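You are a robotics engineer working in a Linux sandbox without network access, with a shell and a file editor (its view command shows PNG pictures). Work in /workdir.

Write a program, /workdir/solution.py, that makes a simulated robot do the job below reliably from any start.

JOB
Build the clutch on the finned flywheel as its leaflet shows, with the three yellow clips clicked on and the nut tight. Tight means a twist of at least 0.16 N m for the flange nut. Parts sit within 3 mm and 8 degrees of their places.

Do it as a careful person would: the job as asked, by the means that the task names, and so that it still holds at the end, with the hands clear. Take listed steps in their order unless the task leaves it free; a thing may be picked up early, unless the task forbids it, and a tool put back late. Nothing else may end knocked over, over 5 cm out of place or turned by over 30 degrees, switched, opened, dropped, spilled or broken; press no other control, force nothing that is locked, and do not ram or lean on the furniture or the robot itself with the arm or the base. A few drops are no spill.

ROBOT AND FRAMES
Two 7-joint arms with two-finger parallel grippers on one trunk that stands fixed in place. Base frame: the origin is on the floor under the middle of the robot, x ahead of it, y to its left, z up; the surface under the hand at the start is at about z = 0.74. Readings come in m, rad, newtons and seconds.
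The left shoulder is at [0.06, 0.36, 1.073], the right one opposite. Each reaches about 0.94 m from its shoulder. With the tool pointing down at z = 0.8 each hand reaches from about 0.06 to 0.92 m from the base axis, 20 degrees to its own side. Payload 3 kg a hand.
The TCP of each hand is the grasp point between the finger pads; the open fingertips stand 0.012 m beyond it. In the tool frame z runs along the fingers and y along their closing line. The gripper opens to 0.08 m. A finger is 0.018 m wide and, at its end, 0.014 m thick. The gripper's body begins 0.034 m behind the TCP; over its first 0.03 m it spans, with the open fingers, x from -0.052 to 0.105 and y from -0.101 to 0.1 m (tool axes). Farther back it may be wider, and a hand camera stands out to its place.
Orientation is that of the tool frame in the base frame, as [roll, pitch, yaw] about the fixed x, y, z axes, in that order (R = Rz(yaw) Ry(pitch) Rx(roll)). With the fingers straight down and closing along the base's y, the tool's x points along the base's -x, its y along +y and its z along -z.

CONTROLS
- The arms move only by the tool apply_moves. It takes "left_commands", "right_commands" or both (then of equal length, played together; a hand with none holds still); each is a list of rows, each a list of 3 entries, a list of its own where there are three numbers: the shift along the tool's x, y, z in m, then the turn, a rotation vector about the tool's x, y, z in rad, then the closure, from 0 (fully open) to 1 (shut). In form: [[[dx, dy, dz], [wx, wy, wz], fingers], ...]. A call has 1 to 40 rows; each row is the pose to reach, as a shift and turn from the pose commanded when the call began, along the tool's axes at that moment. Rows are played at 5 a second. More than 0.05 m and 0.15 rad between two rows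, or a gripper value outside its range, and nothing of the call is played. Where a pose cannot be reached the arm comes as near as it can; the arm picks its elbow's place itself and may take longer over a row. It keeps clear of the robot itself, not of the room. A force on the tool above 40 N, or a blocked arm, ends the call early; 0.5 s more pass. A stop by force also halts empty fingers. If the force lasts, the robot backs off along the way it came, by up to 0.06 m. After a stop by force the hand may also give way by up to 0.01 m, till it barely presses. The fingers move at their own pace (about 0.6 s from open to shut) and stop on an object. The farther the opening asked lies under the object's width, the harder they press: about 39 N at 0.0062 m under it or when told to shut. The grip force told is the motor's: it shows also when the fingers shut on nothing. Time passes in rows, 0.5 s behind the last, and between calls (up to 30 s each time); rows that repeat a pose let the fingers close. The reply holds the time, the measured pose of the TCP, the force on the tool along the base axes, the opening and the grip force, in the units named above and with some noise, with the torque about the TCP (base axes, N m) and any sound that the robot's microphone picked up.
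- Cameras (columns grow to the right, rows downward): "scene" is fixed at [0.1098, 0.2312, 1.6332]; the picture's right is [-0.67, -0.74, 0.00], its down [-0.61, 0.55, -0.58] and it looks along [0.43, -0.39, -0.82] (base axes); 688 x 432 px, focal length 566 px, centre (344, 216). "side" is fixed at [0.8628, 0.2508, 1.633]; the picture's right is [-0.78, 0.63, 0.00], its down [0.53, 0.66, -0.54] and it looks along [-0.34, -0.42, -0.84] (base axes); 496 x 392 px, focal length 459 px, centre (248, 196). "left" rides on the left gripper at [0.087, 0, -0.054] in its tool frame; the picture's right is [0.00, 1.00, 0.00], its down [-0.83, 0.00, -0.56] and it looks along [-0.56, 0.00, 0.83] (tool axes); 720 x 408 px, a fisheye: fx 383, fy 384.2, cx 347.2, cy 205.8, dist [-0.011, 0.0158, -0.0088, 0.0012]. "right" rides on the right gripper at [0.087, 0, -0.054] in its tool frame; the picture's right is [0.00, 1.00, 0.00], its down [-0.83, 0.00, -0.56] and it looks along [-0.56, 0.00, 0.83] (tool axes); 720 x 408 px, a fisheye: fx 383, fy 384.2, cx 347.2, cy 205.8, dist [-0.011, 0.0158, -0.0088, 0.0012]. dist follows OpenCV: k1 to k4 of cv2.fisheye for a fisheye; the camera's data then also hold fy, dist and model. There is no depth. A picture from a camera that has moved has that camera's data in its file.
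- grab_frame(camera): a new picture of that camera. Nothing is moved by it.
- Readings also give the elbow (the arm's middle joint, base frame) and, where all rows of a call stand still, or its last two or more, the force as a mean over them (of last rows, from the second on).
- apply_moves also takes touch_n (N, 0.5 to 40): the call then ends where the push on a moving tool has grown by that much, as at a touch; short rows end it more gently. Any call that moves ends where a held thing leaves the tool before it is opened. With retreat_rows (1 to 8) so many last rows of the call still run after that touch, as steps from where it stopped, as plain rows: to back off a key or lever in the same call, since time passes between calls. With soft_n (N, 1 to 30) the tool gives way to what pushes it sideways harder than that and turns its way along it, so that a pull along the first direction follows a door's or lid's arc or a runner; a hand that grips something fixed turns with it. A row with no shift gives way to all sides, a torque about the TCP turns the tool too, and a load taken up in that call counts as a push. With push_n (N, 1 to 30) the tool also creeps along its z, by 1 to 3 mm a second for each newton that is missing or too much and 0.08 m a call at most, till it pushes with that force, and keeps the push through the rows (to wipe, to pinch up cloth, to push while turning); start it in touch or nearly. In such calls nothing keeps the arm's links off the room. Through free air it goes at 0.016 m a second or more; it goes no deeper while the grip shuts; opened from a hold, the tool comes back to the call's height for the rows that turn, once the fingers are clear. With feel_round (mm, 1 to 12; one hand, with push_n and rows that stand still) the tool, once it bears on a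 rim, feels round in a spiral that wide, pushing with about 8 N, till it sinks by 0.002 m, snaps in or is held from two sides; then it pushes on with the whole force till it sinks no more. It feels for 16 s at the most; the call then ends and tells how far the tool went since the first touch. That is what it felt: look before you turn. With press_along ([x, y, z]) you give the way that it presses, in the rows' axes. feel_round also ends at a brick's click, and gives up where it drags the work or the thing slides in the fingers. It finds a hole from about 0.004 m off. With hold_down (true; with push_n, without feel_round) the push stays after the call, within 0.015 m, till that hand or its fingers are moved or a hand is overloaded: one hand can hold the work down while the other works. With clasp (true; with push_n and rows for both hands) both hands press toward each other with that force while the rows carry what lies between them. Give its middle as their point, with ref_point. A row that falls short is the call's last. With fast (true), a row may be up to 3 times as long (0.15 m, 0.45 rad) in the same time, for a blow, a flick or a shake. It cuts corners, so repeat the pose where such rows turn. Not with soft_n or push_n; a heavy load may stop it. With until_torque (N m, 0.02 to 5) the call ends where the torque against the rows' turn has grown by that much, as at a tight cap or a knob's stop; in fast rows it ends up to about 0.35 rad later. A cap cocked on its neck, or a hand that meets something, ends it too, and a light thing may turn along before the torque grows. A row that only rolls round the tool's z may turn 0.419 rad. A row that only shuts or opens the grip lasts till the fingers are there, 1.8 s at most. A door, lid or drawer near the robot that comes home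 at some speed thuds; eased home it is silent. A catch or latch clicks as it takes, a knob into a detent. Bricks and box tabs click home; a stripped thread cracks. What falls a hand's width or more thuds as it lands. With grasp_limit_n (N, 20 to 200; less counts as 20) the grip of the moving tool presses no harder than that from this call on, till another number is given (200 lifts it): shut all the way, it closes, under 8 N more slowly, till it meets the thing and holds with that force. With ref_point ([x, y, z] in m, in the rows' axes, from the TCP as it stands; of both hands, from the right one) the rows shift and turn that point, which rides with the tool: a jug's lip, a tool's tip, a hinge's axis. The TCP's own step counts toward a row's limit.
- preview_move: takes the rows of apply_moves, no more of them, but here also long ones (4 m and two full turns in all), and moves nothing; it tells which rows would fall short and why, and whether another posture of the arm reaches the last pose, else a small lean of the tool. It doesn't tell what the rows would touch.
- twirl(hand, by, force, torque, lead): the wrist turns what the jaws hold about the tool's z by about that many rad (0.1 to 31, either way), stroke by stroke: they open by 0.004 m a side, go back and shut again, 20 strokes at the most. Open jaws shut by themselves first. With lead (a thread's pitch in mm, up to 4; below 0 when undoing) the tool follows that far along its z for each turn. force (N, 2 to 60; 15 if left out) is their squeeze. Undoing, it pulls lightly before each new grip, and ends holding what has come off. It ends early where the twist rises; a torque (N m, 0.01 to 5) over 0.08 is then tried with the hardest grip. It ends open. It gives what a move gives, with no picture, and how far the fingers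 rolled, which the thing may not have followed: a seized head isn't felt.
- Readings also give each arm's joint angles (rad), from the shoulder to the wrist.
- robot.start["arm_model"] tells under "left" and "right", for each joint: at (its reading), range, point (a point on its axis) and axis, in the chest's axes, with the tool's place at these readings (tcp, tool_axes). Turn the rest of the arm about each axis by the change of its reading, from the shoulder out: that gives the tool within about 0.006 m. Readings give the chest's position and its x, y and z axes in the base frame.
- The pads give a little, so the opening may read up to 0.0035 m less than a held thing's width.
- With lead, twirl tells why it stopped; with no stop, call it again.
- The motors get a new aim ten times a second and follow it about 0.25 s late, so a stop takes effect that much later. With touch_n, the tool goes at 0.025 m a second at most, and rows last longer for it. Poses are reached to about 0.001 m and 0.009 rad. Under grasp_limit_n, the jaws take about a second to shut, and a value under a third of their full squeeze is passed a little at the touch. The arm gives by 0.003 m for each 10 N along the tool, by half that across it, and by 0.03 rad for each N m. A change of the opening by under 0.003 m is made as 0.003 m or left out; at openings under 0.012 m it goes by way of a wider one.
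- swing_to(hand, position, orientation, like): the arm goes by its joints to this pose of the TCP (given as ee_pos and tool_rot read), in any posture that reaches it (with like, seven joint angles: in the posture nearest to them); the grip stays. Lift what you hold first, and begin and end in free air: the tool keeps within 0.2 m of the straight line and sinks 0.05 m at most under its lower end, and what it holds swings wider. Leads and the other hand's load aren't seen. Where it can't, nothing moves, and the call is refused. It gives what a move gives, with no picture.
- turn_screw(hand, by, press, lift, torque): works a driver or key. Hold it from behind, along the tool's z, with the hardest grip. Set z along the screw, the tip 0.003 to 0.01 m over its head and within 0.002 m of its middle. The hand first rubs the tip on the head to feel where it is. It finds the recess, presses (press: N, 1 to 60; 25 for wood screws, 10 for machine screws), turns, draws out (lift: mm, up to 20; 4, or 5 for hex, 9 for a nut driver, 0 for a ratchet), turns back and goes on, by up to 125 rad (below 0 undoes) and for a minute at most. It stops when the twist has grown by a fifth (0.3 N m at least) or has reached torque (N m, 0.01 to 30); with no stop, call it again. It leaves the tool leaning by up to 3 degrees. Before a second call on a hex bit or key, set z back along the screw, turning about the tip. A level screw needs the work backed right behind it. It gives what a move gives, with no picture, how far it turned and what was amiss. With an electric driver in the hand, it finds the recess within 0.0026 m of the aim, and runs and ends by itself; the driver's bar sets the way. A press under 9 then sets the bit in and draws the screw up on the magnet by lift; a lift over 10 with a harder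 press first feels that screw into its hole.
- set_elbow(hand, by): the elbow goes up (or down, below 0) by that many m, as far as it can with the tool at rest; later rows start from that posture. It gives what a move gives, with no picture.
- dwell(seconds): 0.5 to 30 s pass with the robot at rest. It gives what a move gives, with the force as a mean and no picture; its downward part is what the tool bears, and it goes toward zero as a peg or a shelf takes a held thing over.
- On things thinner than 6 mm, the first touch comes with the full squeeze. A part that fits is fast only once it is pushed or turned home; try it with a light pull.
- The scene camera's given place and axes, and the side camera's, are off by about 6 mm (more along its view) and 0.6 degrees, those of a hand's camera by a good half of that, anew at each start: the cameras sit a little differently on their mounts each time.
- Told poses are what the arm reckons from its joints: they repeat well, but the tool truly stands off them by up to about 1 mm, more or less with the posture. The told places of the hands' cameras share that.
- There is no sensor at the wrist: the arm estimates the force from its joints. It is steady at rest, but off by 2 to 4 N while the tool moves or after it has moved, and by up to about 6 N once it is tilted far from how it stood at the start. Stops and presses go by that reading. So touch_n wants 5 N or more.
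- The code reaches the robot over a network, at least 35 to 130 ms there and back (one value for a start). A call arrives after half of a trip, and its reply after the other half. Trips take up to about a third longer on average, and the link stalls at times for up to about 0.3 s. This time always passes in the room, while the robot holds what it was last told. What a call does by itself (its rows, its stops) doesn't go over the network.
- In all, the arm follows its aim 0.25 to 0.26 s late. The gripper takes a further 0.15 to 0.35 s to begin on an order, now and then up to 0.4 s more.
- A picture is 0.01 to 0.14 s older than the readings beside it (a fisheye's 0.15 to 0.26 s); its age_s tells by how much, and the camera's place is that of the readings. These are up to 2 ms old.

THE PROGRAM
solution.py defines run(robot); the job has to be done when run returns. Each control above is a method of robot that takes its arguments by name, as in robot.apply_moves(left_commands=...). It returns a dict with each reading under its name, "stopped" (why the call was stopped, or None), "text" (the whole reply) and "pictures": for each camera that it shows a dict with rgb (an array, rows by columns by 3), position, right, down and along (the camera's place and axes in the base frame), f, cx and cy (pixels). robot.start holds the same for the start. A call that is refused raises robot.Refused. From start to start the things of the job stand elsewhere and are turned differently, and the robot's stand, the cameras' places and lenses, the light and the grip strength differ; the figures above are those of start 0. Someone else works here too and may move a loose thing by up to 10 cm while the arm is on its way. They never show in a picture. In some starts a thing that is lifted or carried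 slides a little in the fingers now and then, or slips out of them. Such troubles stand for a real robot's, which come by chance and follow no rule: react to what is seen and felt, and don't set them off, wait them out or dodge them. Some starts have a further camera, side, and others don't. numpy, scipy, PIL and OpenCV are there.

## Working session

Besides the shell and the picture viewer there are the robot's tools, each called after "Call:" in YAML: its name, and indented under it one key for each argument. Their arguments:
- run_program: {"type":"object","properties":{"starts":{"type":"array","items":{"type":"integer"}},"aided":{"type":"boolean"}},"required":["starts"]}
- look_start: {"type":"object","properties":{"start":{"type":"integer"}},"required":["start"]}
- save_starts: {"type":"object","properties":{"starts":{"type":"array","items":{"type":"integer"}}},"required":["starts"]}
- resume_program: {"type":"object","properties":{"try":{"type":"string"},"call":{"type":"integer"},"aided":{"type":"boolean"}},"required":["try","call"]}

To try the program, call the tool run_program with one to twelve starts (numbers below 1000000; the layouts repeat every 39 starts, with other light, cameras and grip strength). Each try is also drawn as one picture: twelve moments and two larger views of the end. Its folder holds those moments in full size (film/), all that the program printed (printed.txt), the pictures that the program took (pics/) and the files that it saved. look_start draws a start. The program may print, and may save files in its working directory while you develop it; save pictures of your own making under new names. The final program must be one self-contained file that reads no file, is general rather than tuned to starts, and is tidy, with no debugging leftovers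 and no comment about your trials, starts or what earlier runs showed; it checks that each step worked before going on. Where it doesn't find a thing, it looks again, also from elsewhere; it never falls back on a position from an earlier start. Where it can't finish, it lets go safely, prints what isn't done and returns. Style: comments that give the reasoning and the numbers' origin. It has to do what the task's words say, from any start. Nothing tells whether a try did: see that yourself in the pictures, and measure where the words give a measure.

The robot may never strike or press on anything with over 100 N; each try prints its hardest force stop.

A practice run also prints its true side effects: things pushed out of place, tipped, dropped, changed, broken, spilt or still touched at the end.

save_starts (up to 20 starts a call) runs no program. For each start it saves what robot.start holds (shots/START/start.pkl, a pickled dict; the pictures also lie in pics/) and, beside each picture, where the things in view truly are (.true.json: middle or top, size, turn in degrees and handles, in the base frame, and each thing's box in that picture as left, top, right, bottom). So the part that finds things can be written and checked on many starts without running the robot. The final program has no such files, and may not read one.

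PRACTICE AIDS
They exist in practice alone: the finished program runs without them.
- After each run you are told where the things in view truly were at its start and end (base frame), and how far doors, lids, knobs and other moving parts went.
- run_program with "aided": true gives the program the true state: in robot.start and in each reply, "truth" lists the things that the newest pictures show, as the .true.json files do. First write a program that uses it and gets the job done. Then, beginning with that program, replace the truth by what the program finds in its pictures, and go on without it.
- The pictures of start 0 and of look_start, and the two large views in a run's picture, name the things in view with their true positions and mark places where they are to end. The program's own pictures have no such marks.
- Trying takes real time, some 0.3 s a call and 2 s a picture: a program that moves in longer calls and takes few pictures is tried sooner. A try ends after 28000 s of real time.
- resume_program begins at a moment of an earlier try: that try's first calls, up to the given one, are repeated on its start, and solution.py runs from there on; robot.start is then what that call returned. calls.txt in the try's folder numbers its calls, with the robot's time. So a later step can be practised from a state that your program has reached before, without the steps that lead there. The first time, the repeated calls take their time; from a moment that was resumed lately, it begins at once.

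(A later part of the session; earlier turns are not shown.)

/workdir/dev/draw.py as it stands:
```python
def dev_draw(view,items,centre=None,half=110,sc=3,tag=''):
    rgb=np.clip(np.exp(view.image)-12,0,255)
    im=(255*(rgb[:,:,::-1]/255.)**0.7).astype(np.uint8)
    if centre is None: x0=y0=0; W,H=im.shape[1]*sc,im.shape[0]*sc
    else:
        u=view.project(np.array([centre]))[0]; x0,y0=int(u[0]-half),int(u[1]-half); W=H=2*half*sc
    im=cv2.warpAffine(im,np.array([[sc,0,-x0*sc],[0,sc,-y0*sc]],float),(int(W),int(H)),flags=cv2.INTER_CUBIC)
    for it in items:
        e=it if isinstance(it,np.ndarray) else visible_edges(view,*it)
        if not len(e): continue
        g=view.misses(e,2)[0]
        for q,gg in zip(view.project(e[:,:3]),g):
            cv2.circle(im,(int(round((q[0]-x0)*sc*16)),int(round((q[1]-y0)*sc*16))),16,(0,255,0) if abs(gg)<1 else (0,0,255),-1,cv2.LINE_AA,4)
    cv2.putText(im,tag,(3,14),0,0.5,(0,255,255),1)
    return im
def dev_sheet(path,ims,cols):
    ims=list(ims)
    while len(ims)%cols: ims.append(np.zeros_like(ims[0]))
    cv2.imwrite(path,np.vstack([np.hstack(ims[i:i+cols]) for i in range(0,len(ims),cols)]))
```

View /workdir/tmp/a.png

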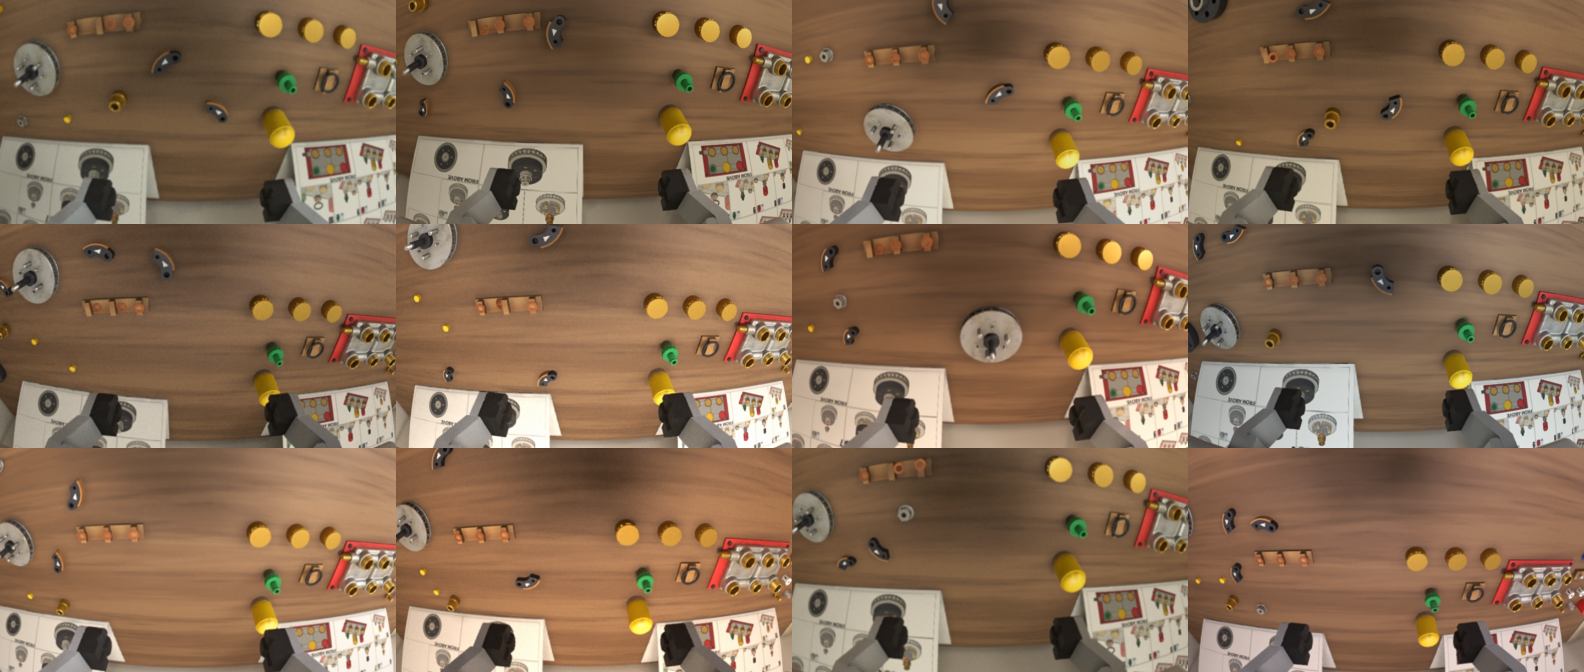

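```bash
cd /workdir; cat src/10_base.py src/20_shapes.py
```

```text
import cv2
import numpy as np
from scipy import fft, ndimage
from scipy.spatial.transform import Rotation

MM = 0.001
TURN = 2 * np.pi
UP = np.array([0.0, 0.0, 1.0])


class Trouble(Exception):
    """A step did not work out; the text says what was seen or felt."""


# ---------------------------------------------------------------------------
# Frames
# ---------------------------------------------------------------------------

def spin(vector):
    return Rotation.from_rotvec(vector).as_matrix()


def heading(angle):
    return np.array([np.cos(angle), np.sin(angle), 0.0])


def bearing(vector):
    return np.arctan2(vector[1], vector[0])


def wrap(angle, period=TURN):
    return (angle + period / 2) % period - period / 2


def apart(a, b):
    """Distance between two points as seen from above."""
    return np.hypot(a[0] - b[0], a[1] - b[1])


class Pose:
    def __init__(self, pos=(0, 0, 0), axes=np.eye(3)):
        self.pos = np.array(pos, float)
        self.axes = axes

    @classmethod
    def flat(cls, pos, yaw=0.0):
        return cls(pos, spin(yaw * UP))

    def __call__(self, points):
        return np.asarray(points, float) @ self.axes.T + self.pos

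    def __matmul__(self, other):
        return Pose(self(other.pos), self.axes @ other.axes)

    def inverse(self):
        return Pose(-self.pos @ self.axes, self.axes.T)

    def nudged(self, step):
        """Shifted by step[:3] and turned about its own origin by step[3:]."""
        return Pose(self.pos + step[:3], spin(step[3:]) @ self.axes)

    @property
    def yaw(self):
        return bearing(self.axes[:, 0])

    @property
    def tilt(self):
        return np.arccos(np.clip(self.axes[2, 2], -1, 1))


def tool_axes(yaw, lean=0.0):
    """Fingers down. At yaw 0 the camera is on the robot's side and looks ahead.

    A lean turns the tool about its closing line; above 0 it lowers the camera.
    """
    return spin(yaw * UP) @ spin([0, -lean, 0]) @ np.diag([-1.0, 1.0, -1.0])


# ---------------------------------------------------------------------------
# The parts. Sizes are in mm, measured in calibrated pictures of the kit; a
# part's origin is in the middle of its underside.
# ---------------------------------------------------------------------------

RING = 25.35            # radius on which the flywheel's pins stand
GUIDE = 1.257           # from a pivot pin anticlockwise to its shoe's guide pin
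DISC_TOP = 20.0
PIVOT_TOP = 39.6
COLLAR_TOP = 30.0
SHAFT_TOP = 60.0
STUD_TOP = 72.5
THIRDS = np.arange(3) * TURN / 3


def arc(radius, z, start=0.0, end=TURN, at=(0, 0), count=None):
    """Points on a level circle, each with the direction in which the edge runs."""
    count = count or int(np.clip(radius * abs(end - start) / 1.5, 8, 60))
    a = start + (np.arange(count) + 0.5) * (end - start) / count
    c, s, o = np.cos(a), np.sin(a), np.zeros(count)
    return np.c_[(at[0] + radius * c) * MM, (at[1] + radius * s) * MM, o + z * MM, -s, c, o]


def line(a, b, count=5):
    a, b = np.array(a, float), np.array(b, float)
    along = (b - a) / np.linalg.norm(b - a)
    points = a + np.linspace(0.15, 0.85, count)[:, None] * (b - a)
    return np.c_[points * MM, np.tile(along, (count, 1))]


def polygon(corners, z, count=5):
    return np.vstack([line((*a[:2], z), (*b[:2], z), count)
                      for a, b in zip(corners, np.roll(corners, 1, axis=0))])


def facing(eye, at=(0, 0)):
    return bearing(eye[:2] / MM - np.asarray(at)[:2])


def near(eye, radius, z, at=(0, 0), half=1.3):
    """The stretch of a circle that is turned toward the eye."""
    a = facing(eye, at)
    return arc(radius, z, a - half, a + half, at)


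def far(eye, radius, z, at=(0, 0), half=1.6):
    a = facing(eye, at) + np.pi
    return arc(radius, z, a - half, a + half, at)


def flanks(eye, radius, low, high, at=(0, 0), count=5):
    """The two outlines of an upright cylinder."""
    half = np.arccos(min(1.0, radius / max(apart(eye / MM, at), 1e-6)))
    feet = [np.asarray(at)[:2] + radius * heading(facing(eye, at) + s * half)[:2] for s in (1, -1)]
    return np.vstack([line((*foot, low), (*foot, high), count) for foot in feet])


def moved(edges, pose):
    return np.c_[pose(edges[:, :3]), edges[:, 3:] @ pose.axes.T]


class Shape:
    """What a part looks like.

    face     edges of its level top face, which look the same from everywhere
    sides    function of the eye: edges that shift with the point of view
    solids   upright cylinders (x, y, radius, low, high) that can hide edges
    period   turn after which it looks the same; 0 for a round part
    """

    def __init__(self, name, face, sides, solids, period=0.0):
        self.name, self.face, self.sides, self.period = name, np.vstack(face), sides, period
        self.solids = np.array(solids, float) * MM
        self.height = self.solids[:, 4].max()
        self.middle = np.append(self.solids[:, :2].mean(axis=0), 0.0)
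        self.radius = max(apart(s, self.middle) + s[2] for s in self.solids)

    def edges(self, eye):
        return np.vstack(self.sides(eye))


def hidden(points, eye, solids):
    """Which of the points lie behind one of the cylinders."""
    ray = eye - points
    x, y, radius, low, high = solids.T[:, :, None]
    rise = np.where(abs(ray[:, 2]) < 1e-6, 1e-6, ray[:, 2])
    ends = np.sort([(low - points[:, 2]) / rise, (high - 0.3 * MM - points[:, 2]) / rise], axis=0)
    first, last = np.maximum(ends[0], 0), np.minimum(ends[1], 1)
    dx, dy = x - points[:, 0], y - points[:, 1]
    s = (dx * ray[:, 0] + dy * ray[:, 1]) / (ray[:, 0] ** 2 + ray[:, 1] ** 2 + 1e-12)
    s = np.clip(s, first, last)
    miss = np.hypot(dx - s * ray[:, 0], dy - s * ray[:, 1])
    # The 0.3 mm keep a cylinder from hiding its own outline.
    return ((first < last) & (miss < radius - 0.3 * MM)).any(axis=0)


PIVOTS = [RING * heading(a)[:2] for a in THIRDS]
GUIDES = [RING * heading(a + GUIDE)[:2] for a in THIRDS]


def flywheel_sides(eye):
    edges = [far(eye, 50, 19.8, half=2.0), near(eye, 50, 0.0, half=1.0),
             near(eye, 12.7, DISC_TOP), far(eye, 12.7, 29.8),
             flanks(eye, 5.85, 36, 59, count=9), flanks(eye, 3.95, 63, 71)]
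    for pivot, guide in zip(PIVOTS, GUIDES):
        edges += [flanks(eye, 3.9, 21, 38, pivot, 8), far(eye, 2.6, PIVOT_TOP, pivot, 1.0)[::2],
                  flanks(eye, 1.85, 23, 30, guide, 3)]
    return edges


FLYWHEEL = Shape(
    "flywheel", [arc(50, 19.8)], flywheel_sides,
    [(0, 0, 50, 0, 19.8), (0, 0, 12.7, 20, 30), (0, 0, 5.9, 30, SHAFT_TOP), (0, 0, 4, 60, STUD_TOP)]
    + [(*p, 3.9, 20, 38.5) for p in PIVOTS] + [(*g, 1.9, 20, 31) for g in GUIDES], TURN / 3)

SHIM_THICK = 1.5
SHIM = Shape(
    "shim", [arc(8.4, SHIM_THICK), arc(4.4, SHIM_THICK)],
    lambda eye: [far(eye, 8.4, SHIM_THICK), near(eye, 8.4, 0), near(eye, 4.4, SHIM_THICK, half=1.5)],
    [(0, 0, 8.4, 0, SHIM_THICK)])

# A shoe's origin is the centre of its curve, which comes to lie on the shaft.
SHOE_TOP = 12.0
SHOE_FACE = [
    arc(4.35, SHOE_TOP, at=PIVOTS[0]), arc(2.95, SHOE_TOP, at=GUIDES[0]),
    arc(8.4, SHOE_TOP, -3.0, 0.0, PIVOTS[0]), arc(16.7, SHOE_TOP, 0.05, 1.45),
    arc(33.8, SHOE_TOP, 0.0, 1.45), arc(36.15, SHOE_TOP, 0.3, 1.45),
    line((*17 * heading(1.53)[:2], SHOE_TOP), (*34 * heading(1.53)[:2], SHOE_TOP), 8),
    polygon([(25.1, 14.3), (19.0, 10.8), (15.5, 20.3)], SHOE_TOP, 4)]
SHOE = Shape(
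    "shoe", SHOE_FACE, lambda eye: SHOE_FACE,
    [(*PIVOTS[0], 8.4, 0, SHOE_TOP)]
    + [(*26.4 * heading(a)[:2], 9.7, 0, SHOE_TOP) for a in (0.35, 0.65, 0.95, 1.25)], TURN)

CLIP_TOP = 8.7
CLIP = Shape(
    "clip", [arc(6.7, CLIP_TOP)],
    lambda eye: [far(eye, 6.85, CLIP_TOP - 0.6), near(eye, 6.85, 0), flanks(eye, 6.85, 0, 8, count=4)],
    [(0, 0, 6.85, 0, CLIP_TOP)])

BUSH_TOP = 32.0
BUSH = Shape(
    "bush", [arc(10.0, BUSH_TOP), arc(6.4, BUSH_TOP)],
    lambda eye: [far(eye, 10.2, BUSH_TOP - 0.7), near(eye, 6.4, BUSH_TOP - 0.5, half=1.5),
                 flanks(eye, 10.3, 15, 31, count=7), flanks(eye, 14, 0, 12), near(eye, 14, 0)],
    [(0, 0, 14, 0, 12.5), (0, 0, 10.3, 12.5, BUSH_TOP)])

DRUM_WEB, DRUM_TOP = 24.5, 38.5
DRUM_HOLES = [arc(5.5, DRUM_WEB, at=27.8 * heading(a), count=10) for a in np.arange(6) * TURN / 6]
DRUM = Shape(
    "drum", [arc(41, DRUM_WEB)] + DRUM_HOLES,
    lambda eye: [far(eye, 41, DRUM_WEB, half=1.8), near(eye, 41, 0, half=1.0), arc(17, DRUM_TOP),
                 near(eye, 11.2, DRUM_TOP, half=1.5)] + DRUM_HOLES,
    [(0, 0, 41, 0, DRUM_WEB), (0, 0, 17, DRUM_WEB, DRUM_TOP)], TURN / 6)

# The nut's x axis is square to a pair of its flats, 19 mm apart.
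NUT_TOP = 14.0
NUT_FACE = [polygon([11.0 * heading((k + 0.5) * TURN / 6) for k in range(6)], NUT_TOP), arc(4.2, NUT_TOP)]
NUT = Shape(
    "nut", NUT_FACE,
    lambda eye: NUT_FACE + [far(eye, 13.4, 2.2, half=1.7), near(eye, 13.4, 0, half=1.2)],
    [(0, 0, 13.4, 0, 2.4), (0, 0, 10.4, 2.4, NUT_TOP)], TURN / 6)


def assembly(seated):
    """The flywheel with these (shape, seat) pairs on it, as one shape."""
    def sides(eye):
        return flywheel_sides(eye) + [moved(shape.edges(seat.inverse()(eye)), seat) for shape, seat in seated]

    solids = [FLYWHEEL.solids] + [
        np.c_[seat(shape.solids[:, :3] * (1, 1, 0))[:, :2], shape.solids[:, 2], shape.solids[:, 3:] + seat.pos[2]]
        for shape, seat in seated]
    whole = Shape("flywheel", [FLYWHEEL.face], sides, np.vstack(solids) / MM, TURN / 3)
    whole.middle, whole.radius = FLYWHEEL.middle, FLYWHEEL.radius
    return whole
```

```bash
cd /workdir; cat src/30_vision.py src/40_hand.py
```

```text
# ---------------------------------------------------------------------------
# Pictures
# ---------------------------------------------------------------------------

TIP = 12 * MM           # the fingertips stand this far beyond the TCP
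WIDE = 80 * MM


def box(xs, ys, zs):
    return np.array([(x, y, z) for x in xs for y in ys for z in zs], float) * MM


def camera_pose(picture):
    axes = np.array([picture["right"], picture["down"], picture["along"]]).T
    return Pose(picture["position"], Rotation.from_matrix(axes).as_matrix())


class View:
    """One picture of a hand's fisheye camera."""

    def __init__(self, hand, picture):
        self.hand, self.tool, self.opening = hand, hand.pose, hand.opening
        self.focal = np.array([picture["f"], picture.get("fy", picture["f"])])
        self.centre = np.array([picture["cx"], picture["cy"]])
        self.dist = np.append(np.asarray(picture["dist"])[::-1], 1.0)
        # In logarithms an edge is as strong in shade as in light; the 12 grey
        # levels that are added keep the grain of black areas from counting.
        smooth = cv2.GaussianBlur(picture["rgb"].astype(np.float32), (0, 0), 0.7)
        self.image = np.log(smooth + 12)
        self.clear = np.zeros(smooth.shape[:2], np.uint8)
        self.clear[3:-3, 3:-3] = 1
        half = self.opening / 2 / MM
        for s in (1, -1):
            pad = box((-9, 9), (s * half, s * (half + 14)), (-6, 12))
            root = box((-11, 11), (s * (half + 14), s * (half + 27)), (-26,))
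            self.cover(self.tool(pad))
            self.cover(self.tool(np.vstack([box((-9, 9), (s * (half + 6), s * (half + 15)), (-5,)), root])))

    @property
    def camera(self):
        return self.tool @ self.hand.mount

    def project(self, points):
        q = self.camera.inverse()(points)
        r = np.hypot(q[..., 0], q[..., 1]) + 1e-12
        angle = np.arctan2(r, q[..., 2])
        return q[..., :2] * (angle * np.polyval(self.dist, angle ** 2) / r)[..., None] * self.focal + self.centre

    def paint(self, mask, points, value, margin=2):
        """Fill the convex outline of these points in a mask."""
        hull = cv2.convexHull(np.round(self.project(points)).astype(np.int32))
        cv2.fillConvexPoly(mask, hull, value)
        cv2.polylines(mask, [hull], True, value, 2 * margin + 1)

    def cover(self, points):
        """Leave out of all measurements what lies behind these points."""
        self.paint(self.clear, points, 0)

    @staticmethod
    def sample(image, pixels, smooth=cv2.INTER_LINEAR):
        grid = np.atleast_2d(pixels[..., 0]), np.atleast_2d(pixels[..., 1])
        values = cv2.remap(image, *(g.astype(np.float32) for g in grid), smooth)
        return values.reshape(pixels.shape[:-1] + image.shape[2:])

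    def shows(self, pixels):
        return self.sample(self.clear, pixels, cv2.INTER_NEAREST) > 0

    def misses(self, edges, reach):
        """Look across each edge for its image, up to reach pixels either way.

        Returns how far off it lies (NaN where there is none), and by how many
        pixels a shift of the point along the base axes would close that gap.
        """
        points = edges[:, :3]
        pixels = self.project(points)
        slope = np.stack([self.project(points + 1e-5 * e) - pixels for e in np.eye(3)], axis=2) / 1e-5
        along = np.einsum("nij,nj->ni", slope, edges[:, 3:])
        along /= np.linalg.norm(along, axis=1, keepdims=True) + 1e-9
        across = along[:, ::-1] * (1, -1)
        steps = np.arange(-reach - 1, reach + 1.1, 0.5)
        track = pixels[:, None] + steps[:, None] * across[:, None]
        # Three tracks side by side calm the grain.
        profile = sum(self.sample(self.image, track + s * along[:, None], cv2.INTER_CUBIC) for s in (-1, 0, 1)) / 3
        grey = np.exp(profile)
        change = np.linalg.norm(grey[:, 2:] - grey[:, :-2], axis=2) / grey.mean(axis=(1, 2))[:, None]
        before, here, after = change[:, :-2], change[:, 1:-1], change[:, 2:]
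        steps = steps[2:-2]
        # Of several edges take a strong and near one; 0.05 is twice the grain.
        merit = np.where((here >= before) & (here > after) & (here > 0.05),
                         np.minimum(here, 0.3) * np.exp(-(steps / reach) ** 2), 0)
        best = np.arange(len(points)), merit.argmax(axis=1)
        bend = before[best] - 2 * here[best] + after[best]
        gap = steps[best[1]] + 0.25 * (before[best] - after[best]) / np.minimum(bend, -1e-9)
        return np.where(merit[best] > 0, gap, np.nan), np.einsum("ni,nij->nj", across, slope)


def corners(shape, pose):
    """For each cylinder of a part, the points round its two rims."""
    rim = np.array([heading(a) for a in np.arange(16) * TURN / 16])
    return [pose(np.vstack([rim * radius + (x, y, z) for z in (low, high)]))
            for x, y, radius, low, high in shape.solids]


def visible_edges(view, shape, pose, behind=None):
    """The part's edges that this picture can show, in the base frame.

    behind is another (shape, pose) that may hide some of them.
    """
    eye = pose.inverse()(view.camera.pos)
    edges = shape.edges(eye)
    edges = moved(edges[~hidden(edges[:, :3], eye, shape.solids)], pose)
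    if behind:
        back = behind[1].inverse()
        edges = edges[~hidden(back(edges[:, :3]), back(view.camera.pos), behind[0].solids)]
    return edges[view.shows(view.project(edges[:, :3]))] if len(edges) else edges


def solve(rows, gaps, prior, reach):
    """Least squares in which stray edges count little; unknowns are in units of their spread."""
    step = np.zeros(len(prior))
    for scale in (reach, reach / 2, max(reach / 4, 0.5), max(reach / 4, 0.5)):
        # Neighbouring points of an edge err alike, so each counts as good to 1 px.
        weight = 1 / (1 + ((gaps - rows @ step) / scale) ** 2)
        step = np.linalg.solve(rows.T @ (rows * weight[:, None]) + np.eye(len(prior)),
                               rows.T @ (gaps * weight) - prior)
    return step


def spread(shift, height=0.0, tilt=0.0, turn=0.0):
    """How far a pose may be off, in mm and rad, as a matrix in the base axes."""
    return np.diag([shift * MM, shift * MM, height * MM, tilt, tilt, turn])


def match(views, shape, pose, behind=None):
    """The share of the part's edges that the pictures show within a pixel of their place."""
    gaps = [view.misses(edges, 2)[0] for view in views
            if len(edges := visible_edges(view, shape, pose, behind))]
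    gaps = np.concatenate(gaps) if gaps else np.zeros(0)
    return np.sum(abs(gaps) < 1) / max(len(gaps), 15)


def fit(views, shape, pose, doubt, reaches=(5, 3, 2, 2), behind=None):
    """Move a part's pose, within the doubt (see spread), till its edges lie on those pictured."""
    total = np.zeros(6)
    for reach in reaches:
        rows, gaps = [np.zeros((0, 6))], [np.zeros(0)]
        for view in views:
            edges = visible_edges(view, shape, pose, behind)
            if len(edges):
                gap, pull = view.misses(edges, reach)
                found = ~np.isnan(gap)
                rows.append(np.c_[pull, np.cross(edges[:, :3] - pose.pos, pull)][found] @ doubt)
                gaps.append(gap[found])
        step = solve(np.vstack(rows), np.concatenate(gaps), total, reach)
        total += step
        pose = pose.nudged(doubt @ step)
    return pose


def search(view, shape, centre, half, step, least=0.3, most=6):
    """Level poses of a part within half of centre, as (score, pose), best first.

    The picture is redrawn as seen from above at the height of the part's top
    face, where that face has the same outline wherever it lies. Edges are
    compared by direction alone, as glare can make a dark part a bright one.
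    """
    size = fft.next_fast_len(int(2 * (half + shape.radius) / step) + 4)
    offsets = (np.arange(size) - size // 2) * step
    x, y = np.meshgrid(centre[0] + offsets, centre[1] + offsets, indexing="ij")
    pixels = view.project(np.stack([x, y, np.full_like(x, centre[2] + shape.face[0, 2])], axis=-1))
    above = cv2.GaussianBlur(view.sample(view.image, pixels), (0, 0), 0.8)
    slope = cv2.Sobel(above, -1, 0, 1, scale=1 / 8) + 1j * cv2.Sobel(above, -1, 1, 0, scale=1 / 8)
    field = (slope ** 2).sum(axis=2)      # squaring makes opposite directions equal
    field *= ndimage.binary_erosion(view.shows(pixels), iterations=2) / (abs(field) + 0.04 ** 2)
    spectrum = fft.fft2(field.astype(np.complex64))
    turns = max(1, int(shape.period * shape.radius / (2.5 * step)))
    best, best_yaw = np.zeros((size, size)), np.zeros((size, size))
    for yaw in np.arange(turns) * shape.period / turns:
        edges = moved(shape.face - np.r_[shape.middle, 0, 0, 0], Pose.flat((0, 0, 0), yaw))
        pattern = np.zeros((size, size), np.complex64)
        np.add.at(pattern, tuple(np.round(edges[:, :2].T / step).astype(int)), -(edges[:, 3] + 1j * edges[:, 4]) ** 2)
        score = fft.ifft2(spectrum * fft.fft2(pattern).conj()).real / len(edges)
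        best_yaw[score > best] = yaw
        best = np.maximum(best, score)
    best[np.maximum(abs(x - centre[0]), abs(y - centre[1])) > half] = 0
    peaks = np.argwhere((best > least) & (best == ndimage.maximum_filter(best, int(shape.radius / step) | 1)))
    peaks = sorted(map(tuple, peaks), key=lambda p: -best[p])[:most]
    return [(best[p], Pose.flat((x[p], y[p], centre[2]), best_yaw[p]) @ Pose(-shape.middle)) for p in peaks]


def turn_to_match(views, shape, pose, behind=None):
    """Try a round part's turn in steps of 2 degrees, for its pins or holes."""
    tries = [Pose.flat(pose.pos, yaw) for yaw in np.arange(0, shape.period, np.radians(2))]
    return max(tries, key=lambda p: match(views, shape, p, behind))


def pad_edges(view):
    """Straight edges of the black finger pads: a target fixed to the tool (mm, as pictured).

    They run so that the pad lies on the same side of each.
    """
    half, edges = view.opening / 2 / MM, []
    for s in (1, -1):
        ends = [[(9, s * (half + 2), 10.6), (9, s * (half + 9.5), 10.6)],
                [(9, s * (half + 9.15), 10), (9, s * (half + 9.15), -4)],
                [(-9, s * (half + 8), -4.25), (-9, s * (half + 1), -4.25)]]
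        edges += [line(*pair[::s], count=7) for pair in ends]
    return moved(np.vstack(edges), view.tool)


def find_pads(hand, view):
    """First correction of a camera's place: of all shifts up to 13 mm, the one that fits the pads."""
    edges = pad_edges(view)
    along = view.project(edges[:, :3] + 1e-4 * edges[:, 3:]) - view.project(edges[:, :3])
    inward = along[:, ::-1] * (-1, 1) / np.linalg.norm(along, axis=1, keepdims=True)
    steps = np.arange(-13, 13.1, 0.5) * MM
    shifts = np.stack(np.meshgrid(steps, steps, steps[::2]), axis=-1).reshape(-1, 3)
    grey, scores = view.image.mean(axis=2), []
    for some in np.array_split(shifts, 16):
        pixels = view.project(edges[:, :3] - (some @ view.camera.axes.T)[:, None])
        darker = view.sample(grey, pixels - 2 * inward) - view.sample(grey, pixels + 2 * inward)
        scores.append((np.clip(darker, -0.2, 0.4) * (pixels[..., 1] < len(grey) - 3)).sum(axis=1))
    hand.mount = hand.mount @ Pose(shifts[np.concatenate(scores).argmax()])
    calibrate(hand, [view], reaches=(3, 2, 2))


def calibrate(hand, views, shape=None, pose=None, reaches=(6, 4, 3, 2, 2)):
    """Correct the place of a hand's camera on its mount.

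    The finger pads fix it near the TCP. A part that was pictured from several
    sides also fixes its aim; that part's pose is found along with it.
    """
    # The mount is off by some 3 mm and 0.35 degrees; told poses, by 0.2 mm between nearby postures.
    scale = np.r_[[3 * MM] * 3, [0.006] * 3, np.diag(spread(10, 3, 0, 0.1)), [0.2 * MM] * 3 * len(views)]
    total = np.zeros(len(scale))
    total[:6] = np.r_[hand.mount.pos - hand.told_mount.pos,
                      Rotation.from_matrix(hand.mount.axes @ hand.told_mount.axes.T).as_rotvec()] / scale[:6]
    for reach in reaches:
        rows, gaps = [], []
        for i, view in enumerate(views):
            own = slice(12 + 3 * i, 15 + 3 * i)
            targets = [(pad_edges(view), None)]
            if shape:
                here = Pose(pose.pos + (total * scale)[own], pose.axes)
                targets.append((visible_edges(view, shape, here), here))
            for edges, here in targets:
                if not len(edges):
                    continue
                gap, pull = view.misses(edges, reach)
                row = np.zeros((len(gap), len(scale)))
                row[:, :3] = -pull @ view.tool.axes
                row[:, 3:6] = -np.cross(edges[:, :3] - view.camera.pos, pull) @ view.tool.axes
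                if here:
                    row[:, 6:12] = np.c_[pull, np.cross(edges[:, :3] - here.pos, pull)]
                    row[:, own] = pull
                rows.append(row[~np.isnan(gap)] * scale)
                gaps.append(gap[~np.isnan(gap)])
        step = solve(np.vstack(rows), np.concatenate(gaps), total, reach)
        total += step
        hand.mount = hand.mount.nudged((step * scale)[:6])
        if shape:
            pose = pose.nudged((step * scale)[6:12])
    return pose


# ---------------------------------------------------------------------------
# The arms
# ---------------------------------------------------------------------------

class Hand:
    def __init__(self, robot, side):
        self.robot, self.side = robot, side
        self.out = 1 if side == "left" else -1          # the way along y to its own side
        start = robot.start
        self.model = {k: np.array(v) for k, v in start["arm_model"][side].items()}
        self.chest = Pose(start["chest position"], np.array(start["chest axes"]).T)
        self.shoulder = self.chest(self.model["point"][0])
        self.read(start)
        self.told_mount = self.mount = self.pose.inverse() @ camera_pose(start["pictures"][side])
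        self.yaw, self.lean = bearing(self.pose.axes[:, 1]) - np.pi / 2, 0.0
        self.closure = float(np.clip(1 - self.opening / WIDE, 0, 1))

    def read(self, reply):
        mine = lambda name: np.array(reply[f"{self.side}_{name}"], float)
        self.pose = Pose(mine("ee_pos"), Rotation.from_euler("xyz", mine("tool_rot")).as_matrix())
        self.opening, self.squeeze = float(mine("opening")), float(mine("grasp_force"))
        self.force, self.torque = mine("contact_force"), mine("torque")
        self.joints, self.elbow = mine("joint angles"), mine("elbow")
        self.stopped, self.text = reply["stopped"], reply["text"]

    @property
    def pos(self):
        return self.pose.pos

    def look(self):
        return View(self, self.robot.grab_frame(camera=self.side)["pictures"][self.side])

    def play(self, rows, **options):
        rows = [[[float(v) for v in shift], [float(v) for v in turn], self.closure] for shift, turn in rows]
        self.read(self.robot.apply_moves(**{f"{self.side}_commands": rows}, **options))

    def move(self, pos, yaw=None, lean=None, pace=0.035, rest=2, **options):
        """Go straight to a pose; pace is the mean length of a row. False if it was stopped.

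        The rows at rest let the arm settle, as a picture is up to 0.26 s old.
        """
        yaw, lean = self.yaw if yaw is None else yaw, self.lean if lean is None else lean
        start, yaw0, lean0 = self.pose, self.yaw, self.lean
        # What the tool stands off its nominal attitude is taken out on the way.
        slack = Rotation.from_matrix(tool_axes(yaw0, lean0).T @ start.axes).as_rotvec()
        angle = abs(yaw - yaw0) + abs(lean - lean0) + np.linalg.norm(slack)
        count = int(max(1, np.ceil(np.linalg.norm(pos - start.pos) / pace), np.ceil(angle / 0.11)))
        if count > 36 or abs(yaw - yaw0) > 3.0:
            return (self.move((start.pos + pos) / 2, (yaw0 + yaw) / 2, (lean0 + lean) / 2, pace, 0, **options)
                    and self.move(pos, yaw, lean, pace, rest, **options))
        rows = []
        for i in range(1, count + 1):
            s = i / count - 0.3 * np.sin(TURN * i / count) / TURN       # eases in and out
            axes = tool_axes(yaw0 + s * (yaw - yaw0), lean0 + s * (lean - lean0)) @ spin((1 - s) * slack)
            rows.append((s * (pos - start.pos) @ start.axes, Rotation.from_matrix(start.axes.T @ axes).as_rotvec()))
        self.play(rows + rows[-1:] * rest, **options)
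        self.yaw, self.lean = yaw, lean
        if self.stopped:
            self.take_attitude()
        return not self.stopped

    def take_attitude(self):
        """Take yaw and lean from the readings, after a call that turned the tool by itself."""
        ahead = bearing(self.pose.axes[:, 1]) - np.pi / 2
        self.yaw = self.wound(ahead, self.pos)
        self.lean = np.arcsin(self.pose.axes[:, 2] @ heading(ahead))

    def wound(self, yaw, pos):
        """The yaw, give or take whole turns, that lies in the last joint's range."""
        middle = bearing(pos - self.shoulder) + self.out * self.model["range"][6].mean()
        return middle + wrap(yaw - middle)

    def set_jaws(self, opening, **options):
        self.closure = float(np.clip(1 - opening / WIDE, 0, 1))
        self.play([(np.zeros(3), np.zeros(3))] * 3, **options)
```

```bash
cd /workdir; cat dev/load.py dev/explib2.py dev/build.sh; cat tmp/lay.py; ls dev tmp runs shots | head -150
```

```text
import pickle,glob,sys,os,json,time
for f in sorted(glob.glob('/workdir/src/[1-8]*.py'))+['/workdir/dev/draw.py']: exec(compile(open(f).read(),f,'exec'))
np.set_printoptions(suppress=True,linewidth=200,precision=4)
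class FakeHand:
    def __init__(s,d): s.told_mount=s.mount=Pose(*map(np.array,d['told'])); s.opening=d['opening']; s.side=d['side']
def load_views(pattern,hands=None):
    hands={} if hands is None else hands; out=[]
    for f in sorted(glob.glob(pattern)):
        d=pickle.load(open(f,'rb')); h=hands.setdefault(d['side'],FakeHand(d)); h.opening=d['opening']
        if 'mount' in d and not hasattr(h,'own'): h.mount=Pose(*d['mount'])
        h.pose=Pose(d['pos'],d['axes'])
        v=View(h,d['pic']); v.name=os.path.basename(f)[:-4]; v.d=d; out.append(v)
    return out
def read_pic(png):
    j=json.load(open(png[:-4]+'.json')); j['rgb']=cv2.imread(png)[:,:,::-1].copy(); return j
def survey_views(run):
    info=json.load(open(run+'/info.json')); pngs=[p for p in sorted(glob.glob(run+'/pics/*.png')) if '000_' not in p]
    hands={}; out=[]
    for d,png in zip(info['views'],pngs):
        new=d['side'] not in hands; h=hands.setdefault(d['side'],FakeHand(d)); h.opening=d['opening']; pic=read_pic(png)
        h.pose=camera_pose(pic)@Pose(*map(np.array,d['told'])).inverse(); v=View(h,pic); v.name=png[-13:-4]; out.append(v)
    for side in hands:
        mine=[v for v in out if v.hand.side==side]; find_pads(hands[side],min(mine,key=lambda v:v.tool.pos[0]))
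    return out,info['things']
SURVEYS=sorted(glob.glob('/workdir/runs/01[78]_start*'))
import pickle
N=[0]
def snap(h,tag):
    pic=h.robot.grab_frame(camera=h.side)["pictures"][h.side]
    pickle.dump(dict(pic=pic,opening=h.opening,told=(h.told_mount.pos,h.told_mount.axes),mount=(h.mount.pos,h.mount.axes),side=h.side,pos=h.pos,axes=h.pose.axes),open(f'v{N[0]:03d}_{tag}.pkl','wb')); N[0]+=1
    return View(h,pic)
def mm(v): return np.round(np.array(v)*1000,1)
KNOWN=('t:','left_','right_','chest','left joints','right joints','stops so far','truth')
def say(h,tag): print(tag,mm(h.pos),'open %.1f sq %.0f'%(h.opening*1000,h.squeeze),h.force,h.torque,[l[:200] for l in h.text.split('\n') if not l.startswith(KNOWN)])
def must(ok,h):
    if not ok: say(h,'ABORT'); raise SystemExit
def exact(h,pos,n=2):
    for i in range(n):
        e=pos-h.pos
        if np.linalg.norm(e[:2])<0.0004: break
        h.move(h.pos+0.7*e,rest=1)
T=0.74
def lift(A): must(A.move(np.array([A.pos[0],A.pos[1],0.85]),pace=0.02,rest=0),A)
def over(A,p,yaw): must(A.move(np.array([p[0],p[1],0.85]),A.wound(yaw,p),0.0,rest=0),A)
def measure(A,shape,c,yaw,sp,z=0.03):
    over(A,c,yaw); h=shape.height
    A.move(c+[0,0,h+z+0.03]+0.03*heading(yaw)); v1=snap(A,shape.name+'hi')
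    A.move(c+[0,0,h+z]); v2=snap(A,shape.name+'lo')
    s=search(v2,shape,c,0.012,0.0004)
    p=fit([v1,v2],shape,s[0][1],sp); print(shape.name,'found',round(s[0][0],2),mm(p(shape.middle)),round(np.degrees(p.yaw),1),round(p.tilt,3),round(match([v1,v2],shape,p),2))
    return p
def grip(A,shape,p,g,yaw,touch=False):
    A.move(g+[0,0,0.012],A.wound(yaw,g)); exact(A,g+[0,0,0.012])
    if touch:
        A.move(g+[0,0,0.002],pace=0.003,rest=0,touch_n=6)
        A.move(g-[0,0,0.004],pace=0.0006,touch_n=5); say(A,'touch')
    else: must(A.move(g,pace=0.004,touch_n=8),A)
    A.set_jaws(0.0); say(A,'closed'); v=snap(A,shape.name+'grip')
    p0=fit([v],shape,p,spread(1.5,0.5,0.01,0.05*bool(shape.period))); held=v.tool.inverse()@p0; print(' at grip',mm(held(shape.middle)),round(match([v],shape,p0),2),'moved',mm(p0.pos-p.pos))
    must(A.move(A.pos+[0,0,0.03],pace=0.008,touch_n=15),A); say(A,'lifted')
    return in_hand(A,shape,held,snap(A,shape.name+'held'))
def in_hand(A,shape,held,v):
    p1=fit([v],shape,v.tool@held,spread(1,0.5,0.03,0.05*bool(shape.period))); held=v.tool.inverse()@p1; print(' held',mm(held(shape.middle)),round(p1.tilt,3),round(match([v],shape,p1),2))
    return held
def refit(A,shape,held,fw,seated,v):
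    for c in corners(shape,v.tool@held): v.cover(c)
    w=assembly(seated); f=fit([v],w,fw,spread(2,0.5,0,0.03)); print(' fw',mm(f.pos),round(np.degrees(f.yaw),1),round(match([v],w,f),2)); return f
def bring(A,shape,held,fw,seated,seat,yaw,entry):
    """ends 3 mm over entry height"""
    lift(A); tgt=fw@seat; yaw=A.wound(yaw,tgt.pos)
    g=tgt.pos-tool_axes(yaw)@held.pos
    over(A,g,yaw)
    A.move(np.array([g[0],g[1],max(0.85,g[2]+entry*MM-seat.pos[2]+0.01)])+0.03*heading(yaw)); v=snap(A,shape.name+'over'); held=in_hand(A,shape,held,v); fw=refit(A,shape,held,fw,seated,v)
    tgt=fw@seat
    if shape is SHOE: yaw+=wrap(tgt.yaw-(Pose(A.pos,tool_axes(yaw))@held).yaw)
    g=tgt.pos-tool_axes(yaw)@held.pos
    top=g+[0,0,entry*MM-seat.pos[2]+0.003]
    A.move(np.array([g[0],g[1],A.pos[2]]),yaw,rest=0); must(A.move(top,pace=0.01,touch_n=8),A); exact(A,top); print(' err',mm(A.pos-top)); snap(A,shape.name+'entry')
    return fw,g
def verify(A,shape,fw,seated,seat):
    lift(A); A.set_jaws(WIDE); A.move(np.array([fw.pos[0],fw.pos[1],0.85])+0.02*heading(A.yaw)); v=snap(A,shape.name+'after')
    w=assembly(seated); fw=fit([v],assembly(seated+[(shape,seat)]),fw,spread(2,0.5,0,0.03))
    p=fit([v],shape,fw@seat,spread(0.3,3,0,0.05*bool(shape.period)),behind=(w,fw)); q=fw.inverse()@p; print(' SEATED',shape.name,mm(q.pos),round(np.degrees(wrap(q.yaw-seat.yaw)),1),round(match([v],shape,p,(w,fw)),2),'fw',mm(fw.pos),round(np.degrees(fw.yaw),1))
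    seated.append((shape,seat)); return fw
def seat_at(k,z): return Pose(np.r_[PIVOTS[k],z]*MM)
def begin(robot):
    np.set_printoptions(suppress=True,linewidth=200)
    L=Hand(robot,'left'); A=Hand(robot,'right')
    return L,A
#!/bin/bash
# build.sh extra.py ... : core + extras -> solution.py
cd /workdir; cat src/[1-8]*.py "$@" > solution.py; python3 -m py_compile solution.py
import json,glob,numpy as np
np.set_printoptions(suppress=True,linewidth=200)
def things(s):
    out={}
    for f in glob.glob(f'/workdir/shots/{s}/pics/*.true.json'):
        for t in json.load(open(f))['things']: out[(t['name'],tuple(t['centre']))]=t
    return list(out.values())
if __name__=='__main__':
  for s in range(39):
    T=things(s); g=lambda n:[t for t in T if t['name']==n]
    cap=sorted(g('valve cap'),key=lambda t:t['centre'][1]); 
    f=g('finned flywheel')[0]['centre']; r=lambda c,y:round(np.hypot(c[0]-0.06,c[1]-y),2)
    sh=sorted(g('copper shim'),key=lambda t:t['centre'][1])
    print(s,'fw',f[:2],r(f,-0.36),r(f,0.36),'dx',round(cap[0]['centre'][0]-0.595,3) if cap else None,'|',[(t['centre'][0],t['centre'][1],int(t['centre'][2]*1000-740),t['tilt']) for t in sh],r(sh[0]['centre'],-0.36) if sh else '',r(sh[-1]['centre'],0.36) if sh else '')
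dev:
build.sh
draw.py
exp3.py
exp4.py
exp5.py
exp6.py
exp7.py
exp8.py
exp9.py
explib.py
explib2.py
geo.py
load.py
mont.py
res.py

runs:
002_start1
004_start0
005_start0
006_start0
007_start0
008_start0
009_start0
010_start0
011_start0
012_start0
013_start0
014_start0
015_start0
016_start0
017_start40
017_start46
017_start48
017_start52
018_start55
018_start57
018_start58
018_start60
018_start63
018_start66
018_start68
018_start74

shots:
0
1
10
11
12
13
14
15
16
17
18
19
2
20
21
22
23
24
25
26
27
28
29
3
30
31
32
33
34
35
36
37
38
4
5
6
7
8
9

tmp:
a.png
a.py
f1.py
f2.py
f3.py
f4.py
f5.py
f6.py
f7.py
lay.py
layout.py
m.png
m2.png
m3.png
mount0.pkl
ov0.png
ov1.png
ov2.png
ov3.png
ov4.png
overview.py
reach.py
s0.pkl
x0.pkl
x1.pkl
```

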